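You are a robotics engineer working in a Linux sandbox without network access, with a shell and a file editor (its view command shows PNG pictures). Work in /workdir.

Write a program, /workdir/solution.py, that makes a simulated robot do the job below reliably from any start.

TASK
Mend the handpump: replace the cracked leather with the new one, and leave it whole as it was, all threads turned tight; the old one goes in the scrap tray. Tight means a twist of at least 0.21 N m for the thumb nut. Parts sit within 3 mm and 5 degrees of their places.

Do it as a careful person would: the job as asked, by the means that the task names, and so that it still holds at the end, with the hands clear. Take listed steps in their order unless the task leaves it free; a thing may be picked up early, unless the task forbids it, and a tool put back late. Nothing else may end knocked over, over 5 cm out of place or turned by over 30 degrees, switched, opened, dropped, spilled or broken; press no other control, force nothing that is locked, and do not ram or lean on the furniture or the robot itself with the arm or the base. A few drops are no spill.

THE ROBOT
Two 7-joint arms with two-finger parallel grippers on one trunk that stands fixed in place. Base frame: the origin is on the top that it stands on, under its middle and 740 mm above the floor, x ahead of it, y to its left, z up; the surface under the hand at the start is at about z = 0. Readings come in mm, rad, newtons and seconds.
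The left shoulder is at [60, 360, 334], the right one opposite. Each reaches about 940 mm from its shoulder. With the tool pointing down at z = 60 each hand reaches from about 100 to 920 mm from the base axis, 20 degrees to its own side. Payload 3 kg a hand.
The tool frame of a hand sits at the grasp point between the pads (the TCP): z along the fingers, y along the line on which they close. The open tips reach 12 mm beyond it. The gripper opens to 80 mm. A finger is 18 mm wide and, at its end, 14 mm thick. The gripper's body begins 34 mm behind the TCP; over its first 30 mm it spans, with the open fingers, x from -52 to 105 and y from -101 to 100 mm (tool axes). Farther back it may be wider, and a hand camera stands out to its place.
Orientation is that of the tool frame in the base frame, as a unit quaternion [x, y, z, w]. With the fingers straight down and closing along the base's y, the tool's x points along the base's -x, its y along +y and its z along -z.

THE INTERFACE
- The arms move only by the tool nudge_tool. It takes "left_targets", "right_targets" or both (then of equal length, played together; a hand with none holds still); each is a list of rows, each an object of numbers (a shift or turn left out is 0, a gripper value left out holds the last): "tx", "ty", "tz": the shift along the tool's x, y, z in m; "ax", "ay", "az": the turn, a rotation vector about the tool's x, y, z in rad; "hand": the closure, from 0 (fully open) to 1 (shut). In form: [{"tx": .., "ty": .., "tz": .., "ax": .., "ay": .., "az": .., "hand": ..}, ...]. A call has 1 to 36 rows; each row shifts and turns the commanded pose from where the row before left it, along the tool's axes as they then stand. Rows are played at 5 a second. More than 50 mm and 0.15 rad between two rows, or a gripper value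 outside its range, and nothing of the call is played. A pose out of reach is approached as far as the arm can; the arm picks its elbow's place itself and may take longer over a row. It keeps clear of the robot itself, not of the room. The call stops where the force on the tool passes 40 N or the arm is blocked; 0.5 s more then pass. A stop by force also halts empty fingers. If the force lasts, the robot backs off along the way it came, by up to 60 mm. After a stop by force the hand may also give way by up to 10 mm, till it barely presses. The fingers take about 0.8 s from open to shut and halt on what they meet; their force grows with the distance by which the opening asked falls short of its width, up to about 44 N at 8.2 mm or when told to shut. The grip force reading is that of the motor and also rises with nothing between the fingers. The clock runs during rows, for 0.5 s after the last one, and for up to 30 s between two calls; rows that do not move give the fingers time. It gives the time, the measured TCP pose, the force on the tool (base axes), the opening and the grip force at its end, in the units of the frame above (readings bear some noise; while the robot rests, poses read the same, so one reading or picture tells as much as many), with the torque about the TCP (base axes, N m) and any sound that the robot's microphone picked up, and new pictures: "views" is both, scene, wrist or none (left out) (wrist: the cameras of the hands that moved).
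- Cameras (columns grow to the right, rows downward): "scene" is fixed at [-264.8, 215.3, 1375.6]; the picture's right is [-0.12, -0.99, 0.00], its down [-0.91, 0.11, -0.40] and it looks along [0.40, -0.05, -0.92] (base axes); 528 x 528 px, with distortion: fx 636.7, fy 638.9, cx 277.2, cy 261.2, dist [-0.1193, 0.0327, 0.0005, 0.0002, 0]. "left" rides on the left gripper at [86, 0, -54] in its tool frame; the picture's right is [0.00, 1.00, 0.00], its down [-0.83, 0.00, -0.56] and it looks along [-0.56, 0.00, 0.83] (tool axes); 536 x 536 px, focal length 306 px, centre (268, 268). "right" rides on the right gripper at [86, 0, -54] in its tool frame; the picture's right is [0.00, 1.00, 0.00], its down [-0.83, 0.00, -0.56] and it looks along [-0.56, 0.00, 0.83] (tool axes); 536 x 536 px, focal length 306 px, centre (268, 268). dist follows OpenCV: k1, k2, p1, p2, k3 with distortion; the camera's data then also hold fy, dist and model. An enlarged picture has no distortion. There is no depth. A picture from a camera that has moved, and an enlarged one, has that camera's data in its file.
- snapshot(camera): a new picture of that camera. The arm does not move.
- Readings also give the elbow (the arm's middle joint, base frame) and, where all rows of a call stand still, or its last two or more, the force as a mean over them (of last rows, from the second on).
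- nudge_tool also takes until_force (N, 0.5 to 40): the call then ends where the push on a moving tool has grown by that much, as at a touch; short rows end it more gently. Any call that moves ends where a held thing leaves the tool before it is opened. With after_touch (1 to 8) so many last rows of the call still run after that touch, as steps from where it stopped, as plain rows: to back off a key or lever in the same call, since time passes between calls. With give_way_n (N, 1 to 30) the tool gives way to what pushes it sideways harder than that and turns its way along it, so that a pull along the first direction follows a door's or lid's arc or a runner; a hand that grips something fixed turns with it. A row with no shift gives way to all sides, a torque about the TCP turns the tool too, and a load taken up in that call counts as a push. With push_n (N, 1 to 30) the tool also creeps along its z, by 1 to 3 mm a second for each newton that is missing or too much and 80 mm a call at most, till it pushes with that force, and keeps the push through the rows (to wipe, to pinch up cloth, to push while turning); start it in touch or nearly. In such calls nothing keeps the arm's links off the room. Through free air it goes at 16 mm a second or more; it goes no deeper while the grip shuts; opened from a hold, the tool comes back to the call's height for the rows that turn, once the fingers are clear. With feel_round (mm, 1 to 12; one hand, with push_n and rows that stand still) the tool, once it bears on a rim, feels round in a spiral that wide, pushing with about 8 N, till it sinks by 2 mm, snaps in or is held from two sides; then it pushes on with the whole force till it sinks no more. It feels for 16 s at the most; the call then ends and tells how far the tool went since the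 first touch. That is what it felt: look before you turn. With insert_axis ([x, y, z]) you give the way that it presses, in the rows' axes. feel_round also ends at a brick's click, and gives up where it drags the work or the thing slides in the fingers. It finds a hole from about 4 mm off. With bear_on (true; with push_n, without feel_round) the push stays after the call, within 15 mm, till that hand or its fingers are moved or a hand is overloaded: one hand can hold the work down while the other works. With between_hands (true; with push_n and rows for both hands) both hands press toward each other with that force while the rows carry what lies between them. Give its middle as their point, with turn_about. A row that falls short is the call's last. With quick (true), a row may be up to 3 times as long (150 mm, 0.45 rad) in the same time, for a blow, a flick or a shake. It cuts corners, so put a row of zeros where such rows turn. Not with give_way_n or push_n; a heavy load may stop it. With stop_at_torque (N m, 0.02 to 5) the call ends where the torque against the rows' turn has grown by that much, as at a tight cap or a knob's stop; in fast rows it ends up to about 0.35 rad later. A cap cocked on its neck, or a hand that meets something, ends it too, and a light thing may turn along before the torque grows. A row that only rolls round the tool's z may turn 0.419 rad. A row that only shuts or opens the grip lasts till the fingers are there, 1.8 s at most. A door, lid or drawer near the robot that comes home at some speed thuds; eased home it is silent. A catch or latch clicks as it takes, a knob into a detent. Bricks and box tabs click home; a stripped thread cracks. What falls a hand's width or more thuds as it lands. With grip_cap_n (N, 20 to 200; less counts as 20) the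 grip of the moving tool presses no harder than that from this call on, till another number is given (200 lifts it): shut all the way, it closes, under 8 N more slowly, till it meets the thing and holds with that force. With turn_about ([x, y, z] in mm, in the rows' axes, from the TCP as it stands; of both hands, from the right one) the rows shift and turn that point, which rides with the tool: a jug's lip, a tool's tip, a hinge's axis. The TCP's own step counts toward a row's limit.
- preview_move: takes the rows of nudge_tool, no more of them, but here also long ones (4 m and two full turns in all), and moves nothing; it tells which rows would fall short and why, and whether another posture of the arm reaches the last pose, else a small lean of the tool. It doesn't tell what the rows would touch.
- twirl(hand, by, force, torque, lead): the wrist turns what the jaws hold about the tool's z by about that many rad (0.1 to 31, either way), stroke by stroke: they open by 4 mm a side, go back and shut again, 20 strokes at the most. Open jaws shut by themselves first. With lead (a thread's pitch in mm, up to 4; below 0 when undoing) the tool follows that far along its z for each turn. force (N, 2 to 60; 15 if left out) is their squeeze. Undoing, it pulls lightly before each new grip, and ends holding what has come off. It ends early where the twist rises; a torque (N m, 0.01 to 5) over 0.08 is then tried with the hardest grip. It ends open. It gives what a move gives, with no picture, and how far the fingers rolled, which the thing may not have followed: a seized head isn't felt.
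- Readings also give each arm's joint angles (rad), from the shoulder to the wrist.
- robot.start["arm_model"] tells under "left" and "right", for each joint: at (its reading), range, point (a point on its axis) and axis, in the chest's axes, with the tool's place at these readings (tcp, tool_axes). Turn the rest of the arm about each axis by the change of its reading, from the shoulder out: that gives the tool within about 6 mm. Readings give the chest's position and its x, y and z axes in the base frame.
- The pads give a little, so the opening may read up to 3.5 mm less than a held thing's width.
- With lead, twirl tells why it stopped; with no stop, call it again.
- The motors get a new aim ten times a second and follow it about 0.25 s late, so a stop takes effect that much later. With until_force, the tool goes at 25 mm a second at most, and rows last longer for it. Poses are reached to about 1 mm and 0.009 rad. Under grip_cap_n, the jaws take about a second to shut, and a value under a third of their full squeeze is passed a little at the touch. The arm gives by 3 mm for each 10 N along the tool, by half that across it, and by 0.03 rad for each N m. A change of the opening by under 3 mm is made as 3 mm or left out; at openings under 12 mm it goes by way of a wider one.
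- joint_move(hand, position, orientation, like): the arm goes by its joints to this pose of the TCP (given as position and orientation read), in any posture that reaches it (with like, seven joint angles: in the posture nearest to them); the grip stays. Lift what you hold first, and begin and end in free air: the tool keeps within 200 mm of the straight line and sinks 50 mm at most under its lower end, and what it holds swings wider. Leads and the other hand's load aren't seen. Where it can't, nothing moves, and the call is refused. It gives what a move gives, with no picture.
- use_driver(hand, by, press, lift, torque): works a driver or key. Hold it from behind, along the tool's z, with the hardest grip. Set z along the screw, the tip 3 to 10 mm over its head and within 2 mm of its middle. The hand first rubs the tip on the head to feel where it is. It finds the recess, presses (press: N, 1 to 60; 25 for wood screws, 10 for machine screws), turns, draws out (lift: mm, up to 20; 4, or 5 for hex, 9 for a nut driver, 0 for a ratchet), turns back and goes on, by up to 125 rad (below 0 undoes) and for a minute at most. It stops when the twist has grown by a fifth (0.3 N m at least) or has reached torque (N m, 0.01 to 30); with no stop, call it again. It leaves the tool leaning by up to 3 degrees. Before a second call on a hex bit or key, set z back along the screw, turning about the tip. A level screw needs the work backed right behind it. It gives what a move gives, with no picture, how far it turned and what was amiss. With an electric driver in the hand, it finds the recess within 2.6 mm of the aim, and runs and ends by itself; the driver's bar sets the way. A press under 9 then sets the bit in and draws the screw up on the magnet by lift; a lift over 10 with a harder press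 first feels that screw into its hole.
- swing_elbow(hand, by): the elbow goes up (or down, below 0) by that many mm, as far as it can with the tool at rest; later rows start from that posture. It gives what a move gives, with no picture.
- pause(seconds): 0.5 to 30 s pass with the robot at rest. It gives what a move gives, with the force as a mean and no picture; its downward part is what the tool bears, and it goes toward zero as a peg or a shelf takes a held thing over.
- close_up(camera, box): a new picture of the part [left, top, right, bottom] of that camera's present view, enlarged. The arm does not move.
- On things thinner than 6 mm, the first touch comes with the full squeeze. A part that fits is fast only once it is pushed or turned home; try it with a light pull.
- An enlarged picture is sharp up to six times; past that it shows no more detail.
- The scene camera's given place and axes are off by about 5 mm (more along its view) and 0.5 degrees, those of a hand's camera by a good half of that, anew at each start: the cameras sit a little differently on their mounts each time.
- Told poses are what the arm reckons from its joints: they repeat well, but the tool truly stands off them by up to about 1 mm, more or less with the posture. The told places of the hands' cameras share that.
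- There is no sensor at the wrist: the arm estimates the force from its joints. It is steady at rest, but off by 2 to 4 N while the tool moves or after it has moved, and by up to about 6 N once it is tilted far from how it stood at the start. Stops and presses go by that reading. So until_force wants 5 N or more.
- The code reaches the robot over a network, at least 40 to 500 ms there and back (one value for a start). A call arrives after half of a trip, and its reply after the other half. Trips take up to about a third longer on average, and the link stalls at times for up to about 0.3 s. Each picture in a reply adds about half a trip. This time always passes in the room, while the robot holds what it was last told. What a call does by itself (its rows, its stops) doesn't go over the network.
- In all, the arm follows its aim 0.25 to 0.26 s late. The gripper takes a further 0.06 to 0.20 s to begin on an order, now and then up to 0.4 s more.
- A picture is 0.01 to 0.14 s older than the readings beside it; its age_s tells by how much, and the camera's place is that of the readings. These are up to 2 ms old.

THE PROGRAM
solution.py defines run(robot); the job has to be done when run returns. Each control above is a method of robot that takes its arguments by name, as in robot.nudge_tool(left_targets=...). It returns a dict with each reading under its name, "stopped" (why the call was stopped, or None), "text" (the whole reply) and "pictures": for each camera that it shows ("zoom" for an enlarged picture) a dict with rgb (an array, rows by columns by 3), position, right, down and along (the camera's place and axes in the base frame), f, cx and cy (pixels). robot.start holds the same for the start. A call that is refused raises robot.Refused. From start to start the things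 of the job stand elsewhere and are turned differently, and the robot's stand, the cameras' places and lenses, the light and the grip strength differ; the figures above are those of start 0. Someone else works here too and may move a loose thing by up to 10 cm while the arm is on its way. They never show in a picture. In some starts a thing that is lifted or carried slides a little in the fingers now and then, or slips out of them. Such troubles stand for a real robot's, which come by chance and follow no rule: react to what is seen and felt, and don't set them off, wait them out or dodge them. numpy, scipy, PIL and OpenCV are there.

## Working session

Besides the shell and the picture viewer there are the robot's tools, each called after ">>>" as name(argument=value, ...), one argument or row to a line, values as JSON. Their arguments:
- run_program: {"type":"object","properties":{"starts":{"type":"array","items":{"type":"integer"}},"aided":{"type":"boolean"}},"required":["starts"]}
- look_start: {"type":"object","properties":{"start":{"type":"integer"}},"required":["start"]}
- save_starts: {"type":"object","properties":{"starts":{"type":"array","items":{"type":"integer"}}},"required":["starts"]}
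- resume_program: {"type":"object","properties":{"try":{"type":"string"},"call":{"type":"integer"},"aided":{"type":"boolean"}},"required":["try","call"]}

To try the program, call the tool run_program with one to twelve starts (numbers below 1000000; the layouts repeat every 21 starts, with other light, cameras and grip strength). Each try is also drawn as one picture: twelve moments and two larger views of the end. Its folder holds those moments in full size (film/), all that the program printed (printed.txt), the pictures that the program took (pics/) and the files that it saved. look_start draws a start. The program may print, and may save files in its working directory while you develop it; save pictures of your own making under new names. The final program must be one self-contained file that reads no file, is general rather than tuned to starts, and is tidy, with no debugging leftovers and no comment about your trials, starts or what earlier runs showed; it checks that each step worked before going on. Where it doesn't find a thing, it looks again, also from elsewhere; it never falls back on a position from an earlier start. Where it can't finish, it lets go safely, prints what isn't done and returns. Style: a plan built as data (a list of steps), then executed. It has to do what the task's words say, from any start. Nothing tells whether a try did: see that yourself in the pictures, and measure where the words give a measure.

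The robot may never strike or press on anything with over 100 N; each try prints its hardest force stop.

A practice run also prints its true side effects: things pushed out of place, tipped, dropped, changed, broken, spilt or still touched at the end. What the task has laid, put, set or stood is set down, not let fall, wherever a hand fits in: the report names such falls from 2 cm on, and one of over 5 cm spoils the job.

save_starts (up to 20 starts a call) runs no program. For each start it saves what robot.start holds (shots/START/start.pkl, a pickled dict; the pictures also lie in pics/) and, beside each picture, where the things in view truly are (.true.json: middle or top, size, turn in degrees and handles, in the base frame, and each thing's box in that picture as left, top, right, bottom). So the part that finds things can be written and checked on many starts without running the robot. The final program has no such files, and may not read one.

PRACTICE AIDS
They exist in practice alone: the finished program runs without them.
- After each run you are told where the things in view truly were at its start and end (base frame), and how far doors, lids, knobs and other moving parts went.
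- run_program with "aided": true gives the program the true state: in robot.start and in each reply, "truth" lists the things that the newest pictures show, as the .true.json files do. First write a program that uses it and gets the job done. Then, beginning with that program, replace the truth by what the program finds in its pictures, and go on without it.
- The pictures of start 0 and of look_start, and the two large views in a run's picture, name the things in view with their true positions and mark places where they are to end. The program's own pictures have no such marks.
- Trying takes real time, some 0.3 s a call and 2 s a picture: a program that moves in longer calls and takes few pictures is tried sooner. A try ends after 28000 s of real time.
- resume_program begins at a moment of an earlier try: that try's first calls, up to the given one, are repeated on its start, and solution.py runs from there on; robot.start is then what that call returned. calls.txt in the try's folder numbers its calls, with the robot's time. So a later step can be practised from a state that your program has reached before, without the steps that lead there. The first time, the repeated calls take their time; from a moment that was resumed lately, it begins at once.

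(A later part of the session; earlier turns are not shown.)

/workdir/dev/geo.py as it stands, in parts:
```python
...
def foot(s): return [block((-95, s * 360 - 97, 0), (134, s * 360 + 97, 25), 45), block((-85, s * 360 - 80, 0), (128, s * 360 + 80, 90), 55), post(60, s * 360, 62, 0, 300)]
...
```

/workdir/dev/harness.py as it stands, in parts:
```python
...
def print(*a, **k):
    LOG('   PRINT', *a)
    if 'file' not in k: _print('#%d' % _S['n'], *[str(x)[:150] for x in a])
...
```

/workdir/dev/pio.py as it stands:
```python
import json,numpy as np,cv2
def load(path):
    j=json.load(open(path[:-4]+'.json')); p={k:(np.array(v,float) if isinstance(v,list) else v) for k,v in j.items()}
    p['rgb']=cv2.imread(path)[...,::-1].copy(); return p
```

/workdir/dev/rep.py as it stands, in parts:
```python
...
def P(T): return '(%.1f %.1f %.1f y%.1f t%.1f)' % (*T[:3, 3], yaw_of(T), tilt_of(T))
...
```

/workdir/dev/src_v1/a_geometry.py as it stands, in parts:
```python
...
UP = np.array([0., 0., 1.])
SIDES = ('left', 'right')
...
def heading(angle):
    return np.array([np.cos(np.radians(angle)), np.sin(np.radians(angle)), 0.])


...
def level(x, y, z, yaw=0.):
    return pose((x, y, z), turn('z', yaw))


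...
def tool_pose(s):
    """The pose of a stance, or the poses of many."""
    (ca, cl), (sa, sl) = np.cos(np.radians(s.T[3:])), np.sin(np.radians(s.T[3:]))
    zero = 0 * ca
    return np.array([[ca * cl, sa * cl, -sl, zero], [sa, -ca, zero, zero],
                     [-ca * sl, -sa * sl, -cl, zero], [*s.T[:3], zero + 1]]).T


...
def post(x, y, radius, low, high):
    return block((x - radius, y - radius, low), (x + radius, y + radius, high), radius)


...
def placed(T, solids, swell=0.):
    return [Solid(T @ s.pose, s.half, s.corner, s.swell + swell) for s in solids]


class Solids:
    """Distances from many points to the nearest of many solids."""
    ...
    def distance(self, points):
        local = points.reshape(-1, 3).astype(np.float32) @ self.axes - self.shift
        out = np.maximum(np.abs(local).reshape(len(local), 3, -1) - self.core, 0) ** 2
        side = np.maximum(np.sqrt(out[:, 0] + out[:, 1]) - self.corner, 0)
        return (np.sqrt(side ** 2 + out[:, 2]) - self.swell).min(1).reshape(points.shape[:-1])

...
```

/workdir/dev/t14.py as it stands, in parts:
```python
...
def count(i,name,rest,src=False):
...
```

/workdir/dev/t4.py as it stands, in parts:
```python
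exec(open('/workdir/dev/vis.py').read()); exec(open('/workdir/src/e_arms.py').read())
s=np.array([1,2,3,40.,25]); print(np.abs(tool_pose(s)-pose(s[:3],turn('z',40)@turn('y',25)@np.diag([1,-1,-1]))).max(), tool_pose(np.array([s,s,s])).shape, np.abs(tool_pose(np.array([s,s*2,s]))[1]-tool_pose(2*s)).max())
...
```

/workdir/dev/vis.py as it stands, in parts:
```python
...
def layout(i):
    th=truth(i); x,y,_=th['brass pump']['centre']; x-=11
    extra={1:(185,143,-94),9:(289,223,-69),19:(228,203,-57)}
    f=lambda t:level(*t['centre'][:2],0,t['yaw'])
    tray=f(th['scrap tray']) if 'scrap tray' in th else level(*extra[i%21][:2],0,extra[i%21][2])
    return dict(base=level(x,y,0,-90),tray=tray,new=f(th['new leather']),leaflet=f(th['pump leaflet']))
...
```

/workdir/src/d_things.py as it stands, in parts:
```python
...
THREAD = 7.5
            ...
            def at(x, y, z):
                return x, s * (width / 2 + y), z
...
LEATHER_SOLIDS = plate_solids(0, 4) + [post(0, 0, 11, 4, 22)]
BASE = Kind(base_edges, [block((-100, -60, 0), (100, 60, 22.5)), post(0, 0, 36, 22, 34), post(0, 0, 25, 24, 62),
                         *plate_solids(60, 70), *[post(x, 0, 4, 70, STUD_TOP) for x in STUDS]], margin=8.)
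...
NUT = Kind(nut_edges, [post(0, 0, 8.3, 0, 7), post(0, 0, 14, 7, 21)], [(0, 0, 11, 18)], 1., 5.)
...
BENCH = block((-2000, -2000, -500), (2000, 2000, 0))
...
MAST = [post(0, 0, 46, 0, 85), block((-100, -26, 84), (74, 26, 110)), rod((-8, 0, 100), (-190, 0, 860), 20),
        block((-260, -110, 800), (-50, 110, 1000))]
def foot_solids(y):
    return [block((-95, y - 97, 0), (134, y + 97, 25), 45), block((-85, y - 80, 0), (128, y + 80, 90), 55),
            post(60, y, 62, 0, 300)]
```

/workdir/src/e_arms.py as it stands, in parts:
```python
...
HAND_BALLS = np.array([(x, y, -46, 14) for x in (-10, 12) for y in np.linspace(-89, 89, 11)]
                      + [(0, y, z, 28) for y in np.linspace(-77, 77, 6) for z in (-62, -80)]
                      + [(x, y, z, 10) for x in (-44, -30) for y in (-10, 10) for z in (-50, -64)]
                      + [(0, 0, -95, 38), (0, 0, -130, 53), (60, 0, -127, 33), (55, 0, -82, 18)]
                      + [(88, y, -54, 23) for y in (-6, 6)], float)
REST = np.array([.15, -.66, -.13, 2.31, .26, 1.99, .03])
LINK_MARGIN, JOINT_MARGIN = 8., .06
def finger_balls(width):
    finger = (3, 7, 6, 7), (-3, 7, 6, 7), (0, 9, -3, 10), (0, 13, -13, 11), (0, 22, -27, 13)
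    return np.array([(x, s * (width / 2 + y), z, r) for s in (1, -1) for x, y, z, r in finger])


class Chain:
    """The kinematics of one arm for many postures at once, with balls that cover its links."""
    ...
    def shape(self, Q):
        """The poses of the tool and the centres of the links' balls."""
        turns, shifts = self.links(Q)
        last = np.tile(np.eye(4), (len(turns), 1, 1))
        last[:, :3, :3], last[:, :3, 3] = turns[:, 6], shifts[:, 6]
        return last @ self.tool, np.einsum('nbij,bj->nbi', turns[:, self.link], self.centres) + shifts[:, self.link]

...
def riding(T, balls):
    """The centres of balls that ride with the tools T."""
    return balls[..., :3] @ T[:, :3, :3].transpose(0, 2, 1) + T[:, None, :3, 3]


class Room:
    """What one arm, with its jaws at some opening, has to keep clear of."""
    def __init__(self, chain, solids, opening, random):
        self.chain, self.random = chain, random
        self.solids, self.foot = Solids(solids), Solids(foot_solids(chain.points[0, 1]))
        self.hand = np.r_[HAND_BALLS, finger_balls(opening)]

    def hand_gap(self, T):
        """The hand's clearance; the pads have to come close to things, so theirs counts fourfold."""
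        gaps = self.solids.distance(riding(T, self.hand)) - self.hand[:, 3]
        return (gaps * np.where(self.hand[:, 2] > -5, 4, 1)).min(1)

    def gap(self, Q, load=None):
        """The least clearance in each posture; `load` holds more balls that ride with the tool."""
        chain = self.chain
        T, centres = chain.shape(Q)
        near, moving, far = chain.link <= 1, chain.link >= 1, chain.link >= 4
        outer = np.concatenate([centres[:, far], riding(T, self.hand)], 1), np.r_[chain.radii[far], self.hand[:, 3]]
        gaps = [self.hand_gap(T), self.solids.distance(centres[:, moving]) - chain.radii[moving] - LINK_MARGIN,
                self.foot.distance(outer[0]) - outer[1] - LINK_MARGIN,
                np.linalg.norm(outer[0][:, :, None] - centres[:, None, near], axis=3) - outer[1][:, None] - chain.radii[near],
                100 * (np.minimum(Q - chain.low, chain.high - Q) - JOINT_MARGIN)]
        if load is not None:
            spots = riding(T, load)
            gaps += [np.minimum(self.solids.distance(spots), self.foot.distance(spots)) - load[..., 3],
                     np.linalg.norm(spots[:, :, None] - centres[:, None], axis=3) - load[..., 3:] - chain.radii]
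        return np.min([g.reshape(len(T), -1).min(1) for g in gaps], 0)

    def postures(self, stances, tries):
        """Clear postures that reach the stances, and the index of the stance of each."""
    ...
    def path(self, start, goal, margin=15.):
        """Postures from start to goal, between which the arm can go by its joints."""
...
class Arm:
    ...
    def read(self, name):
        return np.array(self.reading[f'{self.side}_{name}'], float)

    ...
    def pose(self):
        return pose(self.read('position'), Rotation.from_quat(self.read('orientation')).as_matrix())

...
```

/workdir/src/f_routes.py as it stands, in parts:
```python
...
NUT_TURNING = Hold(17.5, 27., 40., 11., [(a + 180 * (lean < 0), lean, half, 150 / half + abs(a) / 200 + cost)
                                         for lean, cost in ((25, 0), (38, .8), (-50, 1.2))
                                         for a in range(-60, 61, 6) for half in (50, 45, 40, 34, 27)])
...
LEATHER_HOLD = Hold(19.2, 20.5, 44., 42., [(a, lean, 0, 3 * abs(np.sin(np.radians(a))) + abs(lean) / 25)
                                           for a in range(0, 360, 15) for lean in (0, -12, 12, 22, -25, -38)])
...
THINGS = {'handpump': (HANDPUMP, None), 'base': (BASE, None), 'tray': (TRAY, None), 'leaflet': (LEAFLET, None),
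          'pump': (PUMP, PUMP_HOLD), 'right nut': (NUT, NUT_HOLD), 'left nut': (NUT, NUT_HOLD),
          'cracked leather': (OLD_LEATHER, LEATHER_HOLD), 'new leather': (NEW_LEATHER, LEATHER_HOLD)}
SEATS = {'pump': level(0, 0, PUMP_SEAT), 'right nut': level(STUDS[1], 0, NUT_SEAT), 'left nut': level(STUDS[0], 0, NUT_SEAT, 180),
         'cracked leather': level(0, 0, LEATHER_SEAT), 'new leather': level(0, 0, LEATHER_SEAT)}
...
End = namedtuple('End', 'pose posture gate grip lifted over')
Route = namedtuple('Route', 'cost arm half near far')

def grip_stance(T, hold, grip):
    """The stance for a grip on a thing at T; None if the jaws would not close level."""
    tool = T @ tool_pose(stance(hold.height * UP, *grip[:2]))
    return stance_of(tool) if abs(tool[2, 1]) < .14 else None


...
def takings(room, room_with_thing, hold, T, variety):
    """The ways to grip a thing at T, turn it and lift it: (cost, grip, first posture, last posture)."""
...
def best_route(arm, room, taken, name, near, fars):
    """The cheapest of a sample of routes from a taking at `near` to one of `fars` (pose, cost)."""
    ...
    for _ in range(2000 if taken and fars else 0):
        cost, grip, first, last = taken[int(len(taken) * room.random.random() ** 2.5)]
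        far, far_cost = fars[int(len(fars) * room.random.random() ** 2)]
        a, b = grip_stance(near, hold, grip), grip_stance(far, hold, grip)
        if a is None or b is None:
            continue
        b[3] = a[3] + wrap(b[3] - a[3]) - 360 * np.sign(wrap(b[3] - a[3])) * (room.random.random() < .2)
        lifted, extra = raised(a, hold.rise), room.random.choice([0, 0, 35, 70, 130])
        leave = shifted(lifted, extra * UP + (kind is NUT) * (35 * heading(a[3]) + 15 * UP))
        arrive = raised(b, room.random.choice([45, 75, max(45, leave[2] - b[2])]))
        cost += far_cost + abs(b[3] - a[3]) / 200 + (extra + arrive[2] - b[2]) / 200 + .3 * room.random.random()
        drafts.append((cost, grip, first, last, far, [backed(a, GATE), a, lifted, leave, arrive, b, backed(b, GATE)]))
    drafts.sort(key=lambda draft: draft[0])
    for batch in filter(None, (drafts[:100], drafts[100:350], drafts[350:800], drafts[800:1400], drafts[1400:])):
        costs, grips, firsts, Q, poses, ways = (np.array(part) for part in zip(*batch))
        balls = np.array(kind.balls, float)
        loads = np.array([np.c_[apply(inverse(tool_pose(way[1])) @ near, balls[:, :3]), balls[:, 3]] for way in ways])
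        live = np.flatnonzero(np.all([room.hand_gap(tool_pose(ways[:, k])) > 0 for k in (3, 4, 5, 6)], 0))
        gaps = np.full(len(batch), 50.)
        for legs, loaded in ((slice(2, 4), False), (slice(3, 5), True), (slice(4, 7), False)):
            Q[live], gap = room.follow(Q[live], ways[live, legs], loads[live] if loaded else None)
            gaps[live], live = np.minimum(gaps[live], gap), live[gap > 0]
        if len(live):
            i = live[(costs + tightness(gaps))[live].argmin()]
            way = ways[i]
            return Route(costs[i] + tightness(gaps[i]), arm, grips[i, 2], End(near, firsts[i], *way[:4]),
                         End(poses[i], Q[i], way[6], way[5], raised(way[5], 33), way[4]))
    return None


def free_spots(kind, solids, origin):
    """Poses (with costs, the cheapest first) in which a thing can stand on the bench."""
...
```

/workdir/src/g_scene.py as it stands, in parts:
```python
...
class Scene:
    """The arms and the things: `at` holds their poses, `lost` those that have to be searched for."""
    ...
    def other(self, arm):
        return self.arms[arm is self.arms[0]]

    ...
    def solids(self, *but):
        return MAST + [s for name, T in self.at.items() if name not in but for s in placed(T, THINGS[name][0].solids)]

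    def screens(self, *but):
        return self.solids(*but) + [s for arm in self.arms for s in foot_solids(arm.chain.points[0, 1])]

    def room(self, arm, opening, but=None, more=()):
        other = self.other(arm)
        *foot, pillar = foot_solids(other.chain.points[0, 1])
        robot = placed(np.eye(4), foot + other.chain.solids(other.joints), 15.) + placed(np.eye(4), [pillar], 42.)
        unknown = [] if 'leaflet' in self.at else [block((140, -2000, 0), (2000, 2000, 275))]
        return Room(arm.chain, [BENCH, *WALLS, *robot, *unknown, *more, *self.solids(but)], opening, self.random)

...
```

```bash
cd /workdir; cat dev/rep.py dev/vis.py; cat > dev/t17.py <<'E'
exec(open('/workdir/dev/rep.py').read())
data,st=pickle.load(open('dev/prev2.pkl','rb')); ch={s:Chain(st,s) for s in SIDES}
H=np.r_[HAND_BALLS,finger_balls(80)]
rec=[]
for d in data:
    if len(d['Q'])<2: continue
    c=ch[d['side']]; oc=ch['left' if d['side']=='right' else 'right']; T,C=c.shape(d['Q']); Hc=riding(T,H)
    far=c.link>=4; pts=np.concatenate([C[:,far],Hc],1); r=np.r_[c.radii[far],H[:,3]]
    rec.append((d,pts,r,c,oc,far.sum()))
def ev(fsw,psw,ptop,osw,lm):
    ok=[];bad=[]
    for d,pts,r,c,oc,nl in rec:
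        sol=[]
        for y in (360,-360):
            f=foot_solids(y); sol+=placed(np.eye(4),f[:2],fsw)+[post(60,y,62+psw-30,0,ptop-30)._replace(swell=30.),f[2]]
        sol+=placed(np.eye(4),oc.solids(d['qo'])+foot_solids(oc.points[0,1])[2:],osw)+MAST
        rr=r.copy(); rr[:nl]+=lm
        g=(Solids(sol).distance(pts)-rr).min(1)
        ok.append(g[:d['n']-1].min())
        if d['full'] and d['why'] in ("ot's body",'other arm') and d['n']>7: bad.append(g[-1])
    ok=np.array(ok);bad=np.array(bad)
    return 'ok<0: %d <-8: %d <-15: %d of %d | bad>0: %d >5: %d >12: %d of %d'%((ok<0).sum(),(ok<-8).sum(),(ok<-15).sum(),len(ok),(bad>0).sum(),(bad>5).sum(),(bad>12).sum(),len(bad))
for p in [(15,42,330,15,8),(16,30,200,12,8),(16,30,200,12,4),(12,30,200,10,4),(18,35,200,12,4),(18,35,220,14,4),(20,40,220,16,4),(14,35,180,12,0)]: print(p,ev(*p))
E
OMP_NUM_THREADS=1 python3 dev/t17.py
```

```text
exec(open('/workdir/dev/vis.py').read())
for f in sorted(glob.glob('/workdir/src/[e-z]_*.py')): exec(compile(open(f).read(),f,'exec'))
def looks(run): return {d['n']:d for d in pickle.load(open(f'{run}/looks.pkl','rb'))}
def rview(run,n):
    L=looks(run); d=L[n]; p=load(sorted(glob.glob(f'{run}/pics/*.png'))[list(L).index(n)-len(L)]); v=View(p,d['pose']@d['mount'] if 'mount' in d else d['pose']@MOUNT,placed(d['pose'],hand_solids(d['width']))); v.rgb=p['rgb']; v.d=d; return v
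def P(T): return '(%.1f %.1f %.1f y%.1f t%.1f)' % (*T[:3, 3], yaw_of(T), tilt_of(T))
def others(at,*but): return MAST+[s for n,T in at.items() if n not in but for s in placed(T,THINGS[n][0].solids)]
def groups(v,parts,T,others,win=.6):
    "mean outward miss (mm) per edge group; parts: name -> f(eye) rows"
    out={}
    for k,f in parts.items():
        pr=Probe(v,Kind(f),T,others)
        if not len(pr.rows): continue
        m,_,w=nearest_edges(pr,T,win); ok=w>0
        out[k]=(m/pr.pixels)[ok],len(m)
    return out
def showgroups(gs):
    for k in sorted({k for g in gs for k in g}):
        m=np.concatenate([g[k][0] for g in gs if k in g]); n=sum(g[k][1] for g in gs if k in g)
        if len(m): print('  %-14s found %3d/%3d median %.2f iqr %.2f'%(k,len(m),n,np.median(m),np.subtract(*np.percentile(m,[75,25]))))
        else: print('  %-14s none of %d'%(k,n))
import sys,pickle,glob,time; sys.path.insert(0,'/workdir/dev')
for f in sorted(glob.glob('/workdir/src/[a-d]_*.py')): exec(compile(open(f).read(),f,'exec'))
from pio import load
from ortho import truth
np.set_printoptions(precision=2,suppress=True,linewidth=200)
def layout(i):
    th=truth(i); x,y,_=th['brass pump']['centre']; x-=11
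    extra={1:(185,143,-94),9:(289,223,-69),19:(228,203,-57)}
    f=lambda t:level(*t['centre'][:2],0,t['yaw'])
    tray=f(th['scrap tray']) if 'scrap tray' in th else level(*extra[i%21][:2],0,extra[i%21][2])
    return dict(base=level(x,y,0,-90),tray=tray,new=f(th['new leather']),leaflet=f(th['pump leaflet']))
def mount(i,side):
    s=pickle.load(open(f'/workdir/shots/{i}/start.pkl','rb'))
    T=pose(s[side+'_position'],Rotation.from_quat(s[side+'_orientation']).as_matrix()); v=View(s['pictures'][side])
    f=fit([v],Kind(finger_edges(80)),T,[9,9,9,0,0,0],[3,3,3,.3,.3,.3])
    return inverse(f.pose@inverse(T)@v.camera)@v.camera@np.eye(4) if 0 else inverse(v.camera)@T@inverse(f.pose)@v.camera, inverse(v.camera)@T
def view(path,mt,w=80):
    p=load(path); v0=View(p); v=View(p,mt[0],placed(v0.camera@mt[1],hand_solids(w))); v.rgb=p['rgb']; return v
def draw(v,items,K=1.5):
    im=cv2.resize(v.rgb[...,::-1].copy(),None,fx=K,fy=K,interpolation=cv2.INTER_CUBIC)
    for kind,T,others in items:
        pr=Probe(v,kind,T,others)
        if not len(pr.rows): continue
        m,_,w=nearest_edges(pr,T,.4)
        for uv,ww in zip(v.project(apply(T,pr.rows[:,:3])),w): cv2.circle(im,tuple(int(a*16) for a in uv*K-.5),20,(0,255,0) if ww>0 else (255,0,255),-1,cv2.LINE_AA,4)
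    return im
def sheet(ims,cols,path='/workdir/dev/v.jpg'):
    ims=ims+[0*ims[0]]*(-len(ims)%cols)
    cv2.imwrite(path,np.vstack([np.hstack(ims[i:i+cols]) for i in range(0,len(ims),cols)]))
def diff(A,B,period=360):
    return np.r_[(A[:3,3]-B[:3,3]),(yaw_of(A)-yaw_of(B)+period/2)%period-period/2]
(15, 42, 330, 15, 8) ok<0: 215 <-8: 124 <-15: 85 of 373 | bad>0: 4 >5: 2 >12: 1 of 161
(16, 30, 200, 12, 8) ok<0: 132 <-8: 93 <-15: 64 of 373 | bad>0: 50 >5: 22 >12: 3 of 161
(16, 30, 200, 12, 4) ok<0: 120 <-8: 82 <-15: 54 of 373 | bad>0: 55 >5: 22 >12: 4 of 161
(12, 30, 200, 10, 4) ok<0: 118 <-8: 80 <-15: 52 of 373 | bad>0: 77 >5: 31 >12: 4 of 161
(18, 35, 200, 12, 4) ok<0: 136 <-8: 86 <-15: 54 of 373 | bad>0: 30 >5: 4 >12: 3 of 161
(18, 35, 220, 14, 4) ok<0: 140 <-8: 91 <-15: 59 of 373 | bad>0: 28 >5: 4 >12: 3 of 161
(20, 40, 220, 16, 4) ok<0: 172 <-8: 104 <-15: 66 of 373 | bad>0: 6 >5: 3 >12: 2 of 161
(14, 35, 180, 12, 0) ok<0: 119 <-8: 74 <-15: 46 of 373 | bad>0: 49 >5: 8 >12: 3 of 161
```

```bash
cd /workdir; cp -r src dev/src_v2; python3 - <<'E'
import re
def sub(path,a,b):
    s=open(path).read(); assert s.count(a)==1,(path,a,s.count(a)); open(path,'w').write(s.replace(a,b))
sub('src/d_things.py','''            post(60, y, 62, 0, 300)]
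''','''            post(60, y, 62, 0, 300)]


def foot_fence(y):
    """The room round an arm's foot that the robot keeps its hands out of."""
    *blocks, pillar = foot_solids(y)
    return placed(np.eye(4), blocks, 18.) + [pillar, post(60, y, 67, 0, 180)._replace(swell=30.)]
''')
sub('src/e_arms.py','Solids(foot_solids(chain.points[0, 1]))','Solids(foot_fence(chain.points[0, 1]))')
sub('src/e_arms.py','''                self.foot.distance(outer[0]) - outer[1] - LINK_MARGIN,''','''                self.foot.distance(outer[0]) - outer[1],''')
sub('src/e_arms.py','''[np.minimum(self.solids.distance(spots), self.foot.distance(spots)) - load[..., 3],''','''[np.minimum(self.solids.distance(spots), self.foot.distance(spots) + 12) - load[..., 3],''')
sub('src/g_scene.py','''        *foot, pillar = foot_solids(other.chain.points[0, 1])
        robot = placed(np.eye(4), foot + other.chain.solids(other.joints), 15.) + placed(np.eye(4), [pillar], 42.)
''','''        robot = foot_fence(other.chain.points[0, 1]) + placed(np.eye(4), other.chain.solids(other.joints), 13.)
''')
sub('src/f_routes.py','''Route = namedtuple('Route', 'cost arm half near far')''','''Route = namedtuple('Route', 'cost arm near far')''')
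sub('src/f_routes.py','''(kind is NUT) * (35 * heading(a[3]) + 15 * UP))''','''(kind is NUT) * (35 * np.sign(a[4]) * heading(a[3]) + 15 * UP))''')
sub('src/f_routes.py','''        drafts.append((cost, grip, first, last, far,''','''        drafts.append((cost, first, last, far,''')
sub('src/f_routes.py','''costs, grips, firsts, Q, poses, ways =''','''costs, firsts, Q, poses, ways =''')
sub('src/f_routes.py','''arm, grips[i, 2], End(''','''arm, End(''')
E
cat > dev/t5.py <<'E'
exec(open('/workdir/dev/rep.py').read())
class FakeArm:
    def __init__(s,st,side): s.side=side; s.chain=Chain(st,side); s.joints=REST.copy(); s.width=80.
def fake(i):
    st=pickle.load(open(f'shots/{i}/start.pkl','rb')); Ly=layout(i); B=Ly['base']
    j=Scene.__new__(Job); j.arms=[FakeArm(st,s) for s in SIDES]; j.random=np.random.default_rng(SEED); j.lost=set(); j.variety=0.; j.turns={}
    j.at={'base':B,'tray':Ly['tray'],'leaflet':Ly['leaflet'],'new leather':Ly['new']}
    for n in ('pump','cracked leather','right nut','left nut'): j.at[n]=B@SEATS[n]
    return j
import os; SEED=int(os.environ.get('SEED',0))
def plan(j,name,near,fars):
    kind,hold=THINGS[name]; out=[]; ns=[]
    for arm in j.arms:
        r0=j.room(arm,hold.opening,name); r1=j.room(arm,hold.opening,name,placed(near,kind.solids))
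        tk=takings(r0,r1,hold,near,0); r=best_route(arm,r0,tk,name,near,fars); ns.append(len(tk))
        if r: out.append((r,r1,ns))
    return min(out,key=lambda r:r[0].cost) if out else (None,None,ns)
def pathlen(room,q):
    try: return len(room.path(REST,q))
    except Trouble: return 'NOPATH'
if __name__=='__main__':
  for i in map(int,sys.argv[1:]):
    j=fake(i); at=j.at; B=at['base']
    print('---',i,B[:2,3],at['new leather'][:2,3])
    for name in ('right nut','left nut'):
        o=[]
        for arm in j.arms:
            r1=j.room(arm,40.); tk=takings(j.room(arm,40.,name),r1,NUT_TURNING,at[name],0)
            o.append('%s n%d'%(arm.side[0],len(tk))+(' c%.1f %s p%s'%(tk[0][0],tk[0][1][:3],pathlen(r1,tk[0][2])) if tk else ''))
        print('turn',name[0],' | '.join(o))
    for name,back in (('right nut',0),('left nut',0),('pump',0),('cracked leather',0),('new leather',1),('pump',1),('left nut',1),('right nut',1)):
        t=time.time(); kind=THINGS[name][0]; near=pose(UP*THREAD*(kind is NUT))@B@SEATS[name]
        if back: fars=[(at[name]@level(0,0,0,y),0) for y in (range(0,360,10) if kind is NUT else [0])]
        elif name=='cracked leather': fars=[(at['tray']@level(0,0,4,y),0) for y in (0,180)]
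        else: fars=free_spots(kind,j.screens(),near)
        r,room,n=plan(j,name,near,fars)
        if r is None and back:
            r,room,n=plan(j,name,at[name],free_spots(kind,j.screens(),level(300,0,0)))
            print('  relay',n,r and (r.arm.side,r.cost,r.near.grip[3:],P(r.far.pose)))
            if r:
                at[name]=r.far.pose; r,room,n=plan(j,name,near,[(at[name],0)])
        if r is None: print(name,back,'NO ROUTE',n); continue
        t1=time.time(); p=pathlen(room,r.near.posture),pathlen(room,r.far.posture)
        print('%-7s'%name[:7],back,r.arm.side[0],'c%.1f'%r.cost,n,r.near.grip[3:].round(),'far',r.far.grip[[0,1,3]].round(),'path',*p,'t %.0f %.0f'%(t1-t,time.time()-t1))
        at[name]=near if back else r.far.pose
E
export OMP_NUM_THREADS=1; (python3 dev/t5.py 0 1 2 3 4 5 6 7 8 9 10 > dev/t5a.txt 2>&1 & python3 dev/t5.py 11 12 13 14 15 16 17 18 19 20 > dev/t5b.txt 2>&1; wait); cat dev/t5a.txt dev/t5b.txt | grep -E -e '---|NO|relay|Error|n0 \| r n0' 
```

```text
--- 0 [186.  80.] [138. -95.]
--- 1 [186. -70.] [ 120. -231.]
  relay [0, 0] None
new leather 1 NO ROUTE [0, 0]
--- 2 [186. -20.] [ 111. -181.]
--- 3 [186.  30.] [  90. -187.]
--- 4 [186.  30.] [ 255. -247.]
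left nu 0 r c2.1 [59, 236] [90. 25.] far [210. 210.  60.] path NOPATH 4 t 2 4
--- 5 [136. -20.] [  -2. -198.]
right n 0 l c1.7 [199, 8] [-70.  25.] far [ 210. -210.  -40.] path 4 NOPATH t 2 3
  relay [39, 1] ('left', np.float64(3.864034543276399), array([73., 12.]), '(450.0 60.0 0.0 y-120.0 t0.0)')
--- 6 [136. -20.] [  75. -217.]
  relay [352, 0] ('left', np.float64(8.697897979557654), array([88., 12.]), '(270.0 -30.0 0.0 y90.0 t0.0)')
--- 7 [186.  30.] [ 181. -163.]
--- 8 [186.  30.] [  94. -163.]
--- 9 [186.  30.] [ 111. -164.]
--- 10 [186.  30.] [ 156. -145.]
--- 11 [186.  30.] [ 121. -184.]
--- 12 [186.  30.] [ 114. -126.]
--- 13 [186. -20.] [ 187. -209.]
--- 14 [186.  30.] [ 116. -194.]
--- 15 [136.  80.] [ 170. -113.]
turn l l n0 | r n0
left nu 1 r c1.0 [0, 247] [50. 25.] far [270. 150.  50.] path NOPATH 4 t 2 4
--- 16 [136.  80.] [  78. -171.]
turn l l n0 | r n0
  relay [101, 12] ('left', np.float64(3.275629362999596), array([54., 12.]), '(210.0 -150.0 0.0 y-120.0 t0.0)')
--- 17 [136. -20.] [   7. -177.]
pump    1 l c1.2 [15, 14] [ 45. -55.] far [450.  60.  45.] path NOPATH 4 t 1 4
--- 18 [186.  30.] [ 173. -226.]
turn l l n0 | r n134 c4.3 [-12.  25.  40.] pNOPATH
left nu 1 r c1.0 [56, 223] [50. 25.] far [180. 210.  20.] path NOPATH 4 t 2 2
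--- 19 [186. -70.] [ 226. -304.]
--- 20 [186.  30.] [  89. -156.]
```

```bash
cd /workdir; cat dev/t15.py; grep -A11 -E -e '--- (1|15|18) ' dev/t5a.txt dev/t5b.txt -h; cat dev/t5a.txt dev/t5b.txt | grep turn | sort | uniq -c | awk '{$1="";print}' | cut -c1-100 | sed -n '1~3p'
```

```text
exec(open('/workdir/dev/rep.py').read())
rng=np.random.default_rng(0)
i,name,side=int(sys.argv[1]),sys.argv[2],sys.argv[3]; oth='left' if side=='right' else 'right'
st=pickle.load(open(f'shots/{i}/start.pkl','rb')); ch={s:Chain(st,s) for s in SIDES}; Ly=layout(i); B=Ly['base']
at={'base':B,'tray':Ly['tray'],'leaflet':Ly['leaflet'],'new leather':Ly['new'],'pump':B@SEATS['pump']}
kind,hold=THINGS[name]; near=B@SEATS[name]; c=ch[side]
*foot,pillar=foot_solids(ch[oth].points[0,1])
G=dict(bench=[BENCH]+WALLS,foot=placed(np.eye(4),foot,15),pillar=placed(np.eye(4),[pillar],42),arm=placed(np.eye(4),ch[oth].solids(REST),15),mast=MAST,**{k:placed(T,THINGS[k][0].solids) for k,T in at.items()})
free=Room(c,[BENCH],40,rng)
for a in range(-70,71,20):
    s=grip_stance(near,hold,(a,25)); Q,_=free.postures(s[None],300)
    if not len(Q): print(a,'no posture'); continue
    g={k:Room(c,v,40,rng).gap(Q) for k,v in G.items()}; m=np.min(list(g.values()),0); j=m.argmax()
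    print(a,'az',s[3].round(),len(Q),(m>0).sum(),Q[j],' '.join('%s %.0f'%(k,v[j]) for k,v in g.items() if v[j]<20))
--- 1 [186. -70.] [ 120. -231.]
turn r l n29 c5.0 [24. 25. 34.] p3 | r n0
turn l l n28 c5.5 [-30.  25.  34.] p2 | r n235 c4.3 [-18.  25.  45.] p3
right n 0 l c1.6 [219, 28] [-90.  25.] far [ 330. -210.  -90.] path 4 3 t 2 3
left nu 0 l c1.5 [139, 255] [90. 25.] far [330.  60.  90.] path 2 2 t 3 0
pump    0 l c2.2 [21, 56] [-45. -55.] far [ 300. -390.  -75.] path 2 4 t 2 0
cracked 0 r c1.7 [373, 155] [-90. -12.] far [185. 143. -94.] path 2 2 t 6 0
  relay [0, 0] None
new leather 1 NO ROUTE [0, 0]
pump    1 r c0.9 [26, 66] [-75. -55.] far [ 300. -390. -105.] path 2 2 t 2 0
left nu 1 r c0.7 [144, 248] [90. 25.] far [330.  60.  90.] path 4 3 t 3 0
right n 1 l c0.7 [225, 35] [-90.  25.] far [ 330. -210.  -90.] path 3 4 t 3 1
--
--- 15 [136.  80.] [ 170. -113.]
turn r l n189 c4.3 [12. 25. 40.] p3 | r n9 c7.7 [48. 38. 27.] p2
turn l l n0 | r n0
right n 0 l c1.7 [222, 91] [-90.  25.] far [270.   0. -90.] path 2 3 t 2 0
left nu 0 r c1.8 [0, 255] [50. 25.] far [270. 150.  20.] path 5 3 t 1 1
pump    0 l c2.8 [44, 64] [ 75. -55.] far [450. 330.  45.] path 2 2 t 2 0
cracked 0 r c3.4 [89, 311] [-60.  12.] far [241. 350. -45.] path 2 4 t 7 0
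new lea 1 l c2.1 [91, 305] [-90.  12.] far [ 170. -113.  -43.] path 3 3 t 8 0
pump    1 l c1.0 [45, 65] [ 75. -55.] far [450. 330.  45.] path 2 2 t 3 0
left nu 1 r c1.0 [0, 247] [50. 25.] far [270. 150.  50.] path NOPATH 4 t 2 4
right n 1 l c0.9 [254, 116] [-90.  25.] far [270.   0. -90.] path 2 3 t 2 0
--- 16 [136.  80.] [  78. -171.]
--
--- 18 [186.  30.] [ 173. -226.]
turn r l n220 c4.3 [18. 25. 45.] p3 | r n2 c7.7 [48. 38. 27.] p2
turn l l n0 | r n134 c4.3 [-12.  25.  40.] pNOPATH
right n 0 l c1.7 [225, 97] [-90.  25.] far [ 270. -150.  -60.] path 3 4 t 2 0
left nu 0 r c1.7 [56, 232] [50. 25.] far [180. 210.  20.] path 3 4 t 1 0
pump    0 l c3.9 [39, 15] [ 90. -55.] far [300. 420. 150.] path 3 2 t 2 0
cracked 0 r c0.8 [236, 341] [-90.   0.] far [366. 209. -92.] path 2 3 t 2 0
new lea 1 l c2.6 [224, 320] [60.  0.] far [ 173. -226.   71.] path 4 5 t 6 0
pump    1 l c1.2 [39, 14] [ 90. -55.] far [300. 420. 150.] path 3 2 t 2 0
left nu 1 r c1.0 [56, 223] [50. 25.] far [180. 210.  20.] path NOPATH 4 t 2 2
right n 1 l c0.9 [251, 85] [-90.  25.] far [ 270. -150.  -80.] path 3 3 t 2 0
--- 19 [186. -70.] [ 226. -304.]
 turn l l n0 | r n0
 turn l l n0 | r n116 c4.3 [-12. 25. 40.] p4
 turn l l n0 | r n118 c4.3 [-12. 25. 40.] p4
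 turn l l n0 | r n124 c4.3 [-12. 25. 40.] p4
 turn l l n0 | r n54 c5.5 [-24. 25. 34.] p5
 turn l l n25 c5.9 [-36. 38. 34.] p2 | r n240 c4.3 [-18. 25. 45.] p3
 turn r l n121 c4.3 [18. 25. 45.] p4 | r n0
 turn r l n218 c4.3 [18. 25. 45.] p3 | r n5 c7.7 [48. 38. 27.] p2
 turn r l n220 c4.3 [18. 25. 45.] p3 | r n2 c7.7 [48. 38. 27.] p2
 turn r l n30 c5.0 [24. 25. 34.] p3 | r n0
```

```bash
cd /workdir; cat > dev/t15.py <<'E'
__name__='x'; exec(open('/workdir/dev/t5.py').read())
i=int(sys.argv[1]); j=fake(i); at=j.at; rng=j.random
for n in ('pump','cracked leather','right nut','left nut'): del at[n]
T=at['new leather']; print(P(T)); hold=LEATHER_HOLD
G=dict(bench=[BENCH],blocks=foot_fence(-360)[:2],pillar=foot_fence(-360)[2:],mast=MAST,base=placed(at['base'],BASE.solids),self=placed(T,LEATHER_SOLIDS))
rows=[]
for a in range(0,360,5):
  for lean in (-50,-38,-25,-12,0,6,12,18,25):
    s=grip_stance(T,hold,(a,lean)); g={k:Room(j.arms[0].chain,v,40,rng).hand_gap(tool_pose(s)[None])[0] for k,v in G.items()}
    rows.append((min(g.values()),a,lean,s,g))
rows.sort(key=lambda r:-r[0])
for m,a,lean,s,g in rows[:14]:
    o=[]
    for arm in j.arms:
        Q,_=Room(arm.chain,[BENCH],40,rng).postures(s[None],100); gg=j.room(arm,40,'new leather').gap(Q) if len(Q) else [-99]
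        o.append('%d %.0f'%(len(Q),max(gg)))
    print(a,'az %.0f'%s[3],lean,' '.join('%s %.0f'%kv for kv in g.items() if kv[1]<15),'|',o)
E
OMP_NUM_THREADS=1 python3 dev/t15.py 1; python3 dev/t15.py 6
```

```text
(120.0 -231.0 0.0 y-6.0 t0.0)
100 az 94 18 blocks 2 pillar 7 base -1 self 6 | ['51 -1', '1 -1']
100 az 94 12 blocks -2 pillar 2 base 9 self 7 | ['58 -2', '0 -99']
80 az 74 18 blocks 4 pillar 8 base -2 self 6 | ['53 -2', '1 -2']
85 az 79 18 blocks 3 pillar 7 base -2 self 6 | ['59 -2', '0 -99']
90 az 84 18 blocks 3 pillar 7 base -2 self 6 | ['54 -2', '2 -2']
95 az 89 18 blocks 3 pillar 7 base -2 self 6 | ['54 -2', '0 -99']
95 az 89 12 blocks -3 pillar 1 base 8 self 7 | ['52 -3', '0 -99']
85 az 79 12 blocks -3 pillar 1 base 4 self 7 | ['54 -3', '0 -99']
90 az 84 12 blocks -3 pillar 1 base 8 self 7 | ['52 -3', '0 -99']
80 az 74 12 blocks -2 pillar 2 base -3 self 7 | ['63 -3', '0 -99']
45 az 39 18 blocks -3 pillar 7 base -2 self 6 | ['58 -3', '0 -99']
75 az 69 18 blocks 5 pillar 9 base -4 self 6 | ['54 -3', '0 -99']
50 az 44 18 blocks 3 pillar 7 base -4 self 6 | ['56 -4', '2 -4']
45 az 39 12 blocks -2 pillar 2 base -4 self 7 | ['60 -4', '0 -99']
(75.0 -217.0 0.0 y-32.0 t0.0)
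300 az -92 -50 bench 8 pillar 8 base 9 self 8 | ['0 -99', '41 -2']
305 az -87 -50 bench 8 pillar 8 base 10 self 8 | ['0 -99', '57 -3']
310 az -82 -50 bench 8 pillar 8 base 10 self 8 | ['0 -99', '42 -2']
315 az -77 -50 bench 8 pillar 7 base 12 self 8 | ['0 -99', '47 -8']
320 az -72 -50 bench 8 pillar 7 base 10 self 8 | ['4 -17', '42 -17']
325 az -67 -50 bench 8 blocks 13 pillar 8 base 7 self 8 | ['9 -22', '38 -22']
330 az -62 -50 bench 8 blocks 10 pillar 8 base 6 self 6 | ['15 -21', '39 -21']
140 az 108 18 blocks 7 pillar 9 base 11 self 6 | ['55 7', '3 7']
145 az 113 25 bench 8 blocks 6 base 14 self 6 | ['53 6', '0 -99']
140 az 108 25 bench 8 blocks 12 base 5 self 6 | ['62 6', '0 -99']
135 az 103 18 blocks 7 pillar 9 base 4 self 6 | ['57 5', '0 -99']
335 az -57 -50 bench 8 blocks 3 pillar 8 base 8 self 4 | ['16 -14', '34 -14']
295 az -97 -50 bench 8 pillar 9 base 3 self 8 | ['0 -99', '32 -2']
120 az 88 12 blocks 3 pillar 4 base 8 self 7 | ['61 3', '1 3']
```

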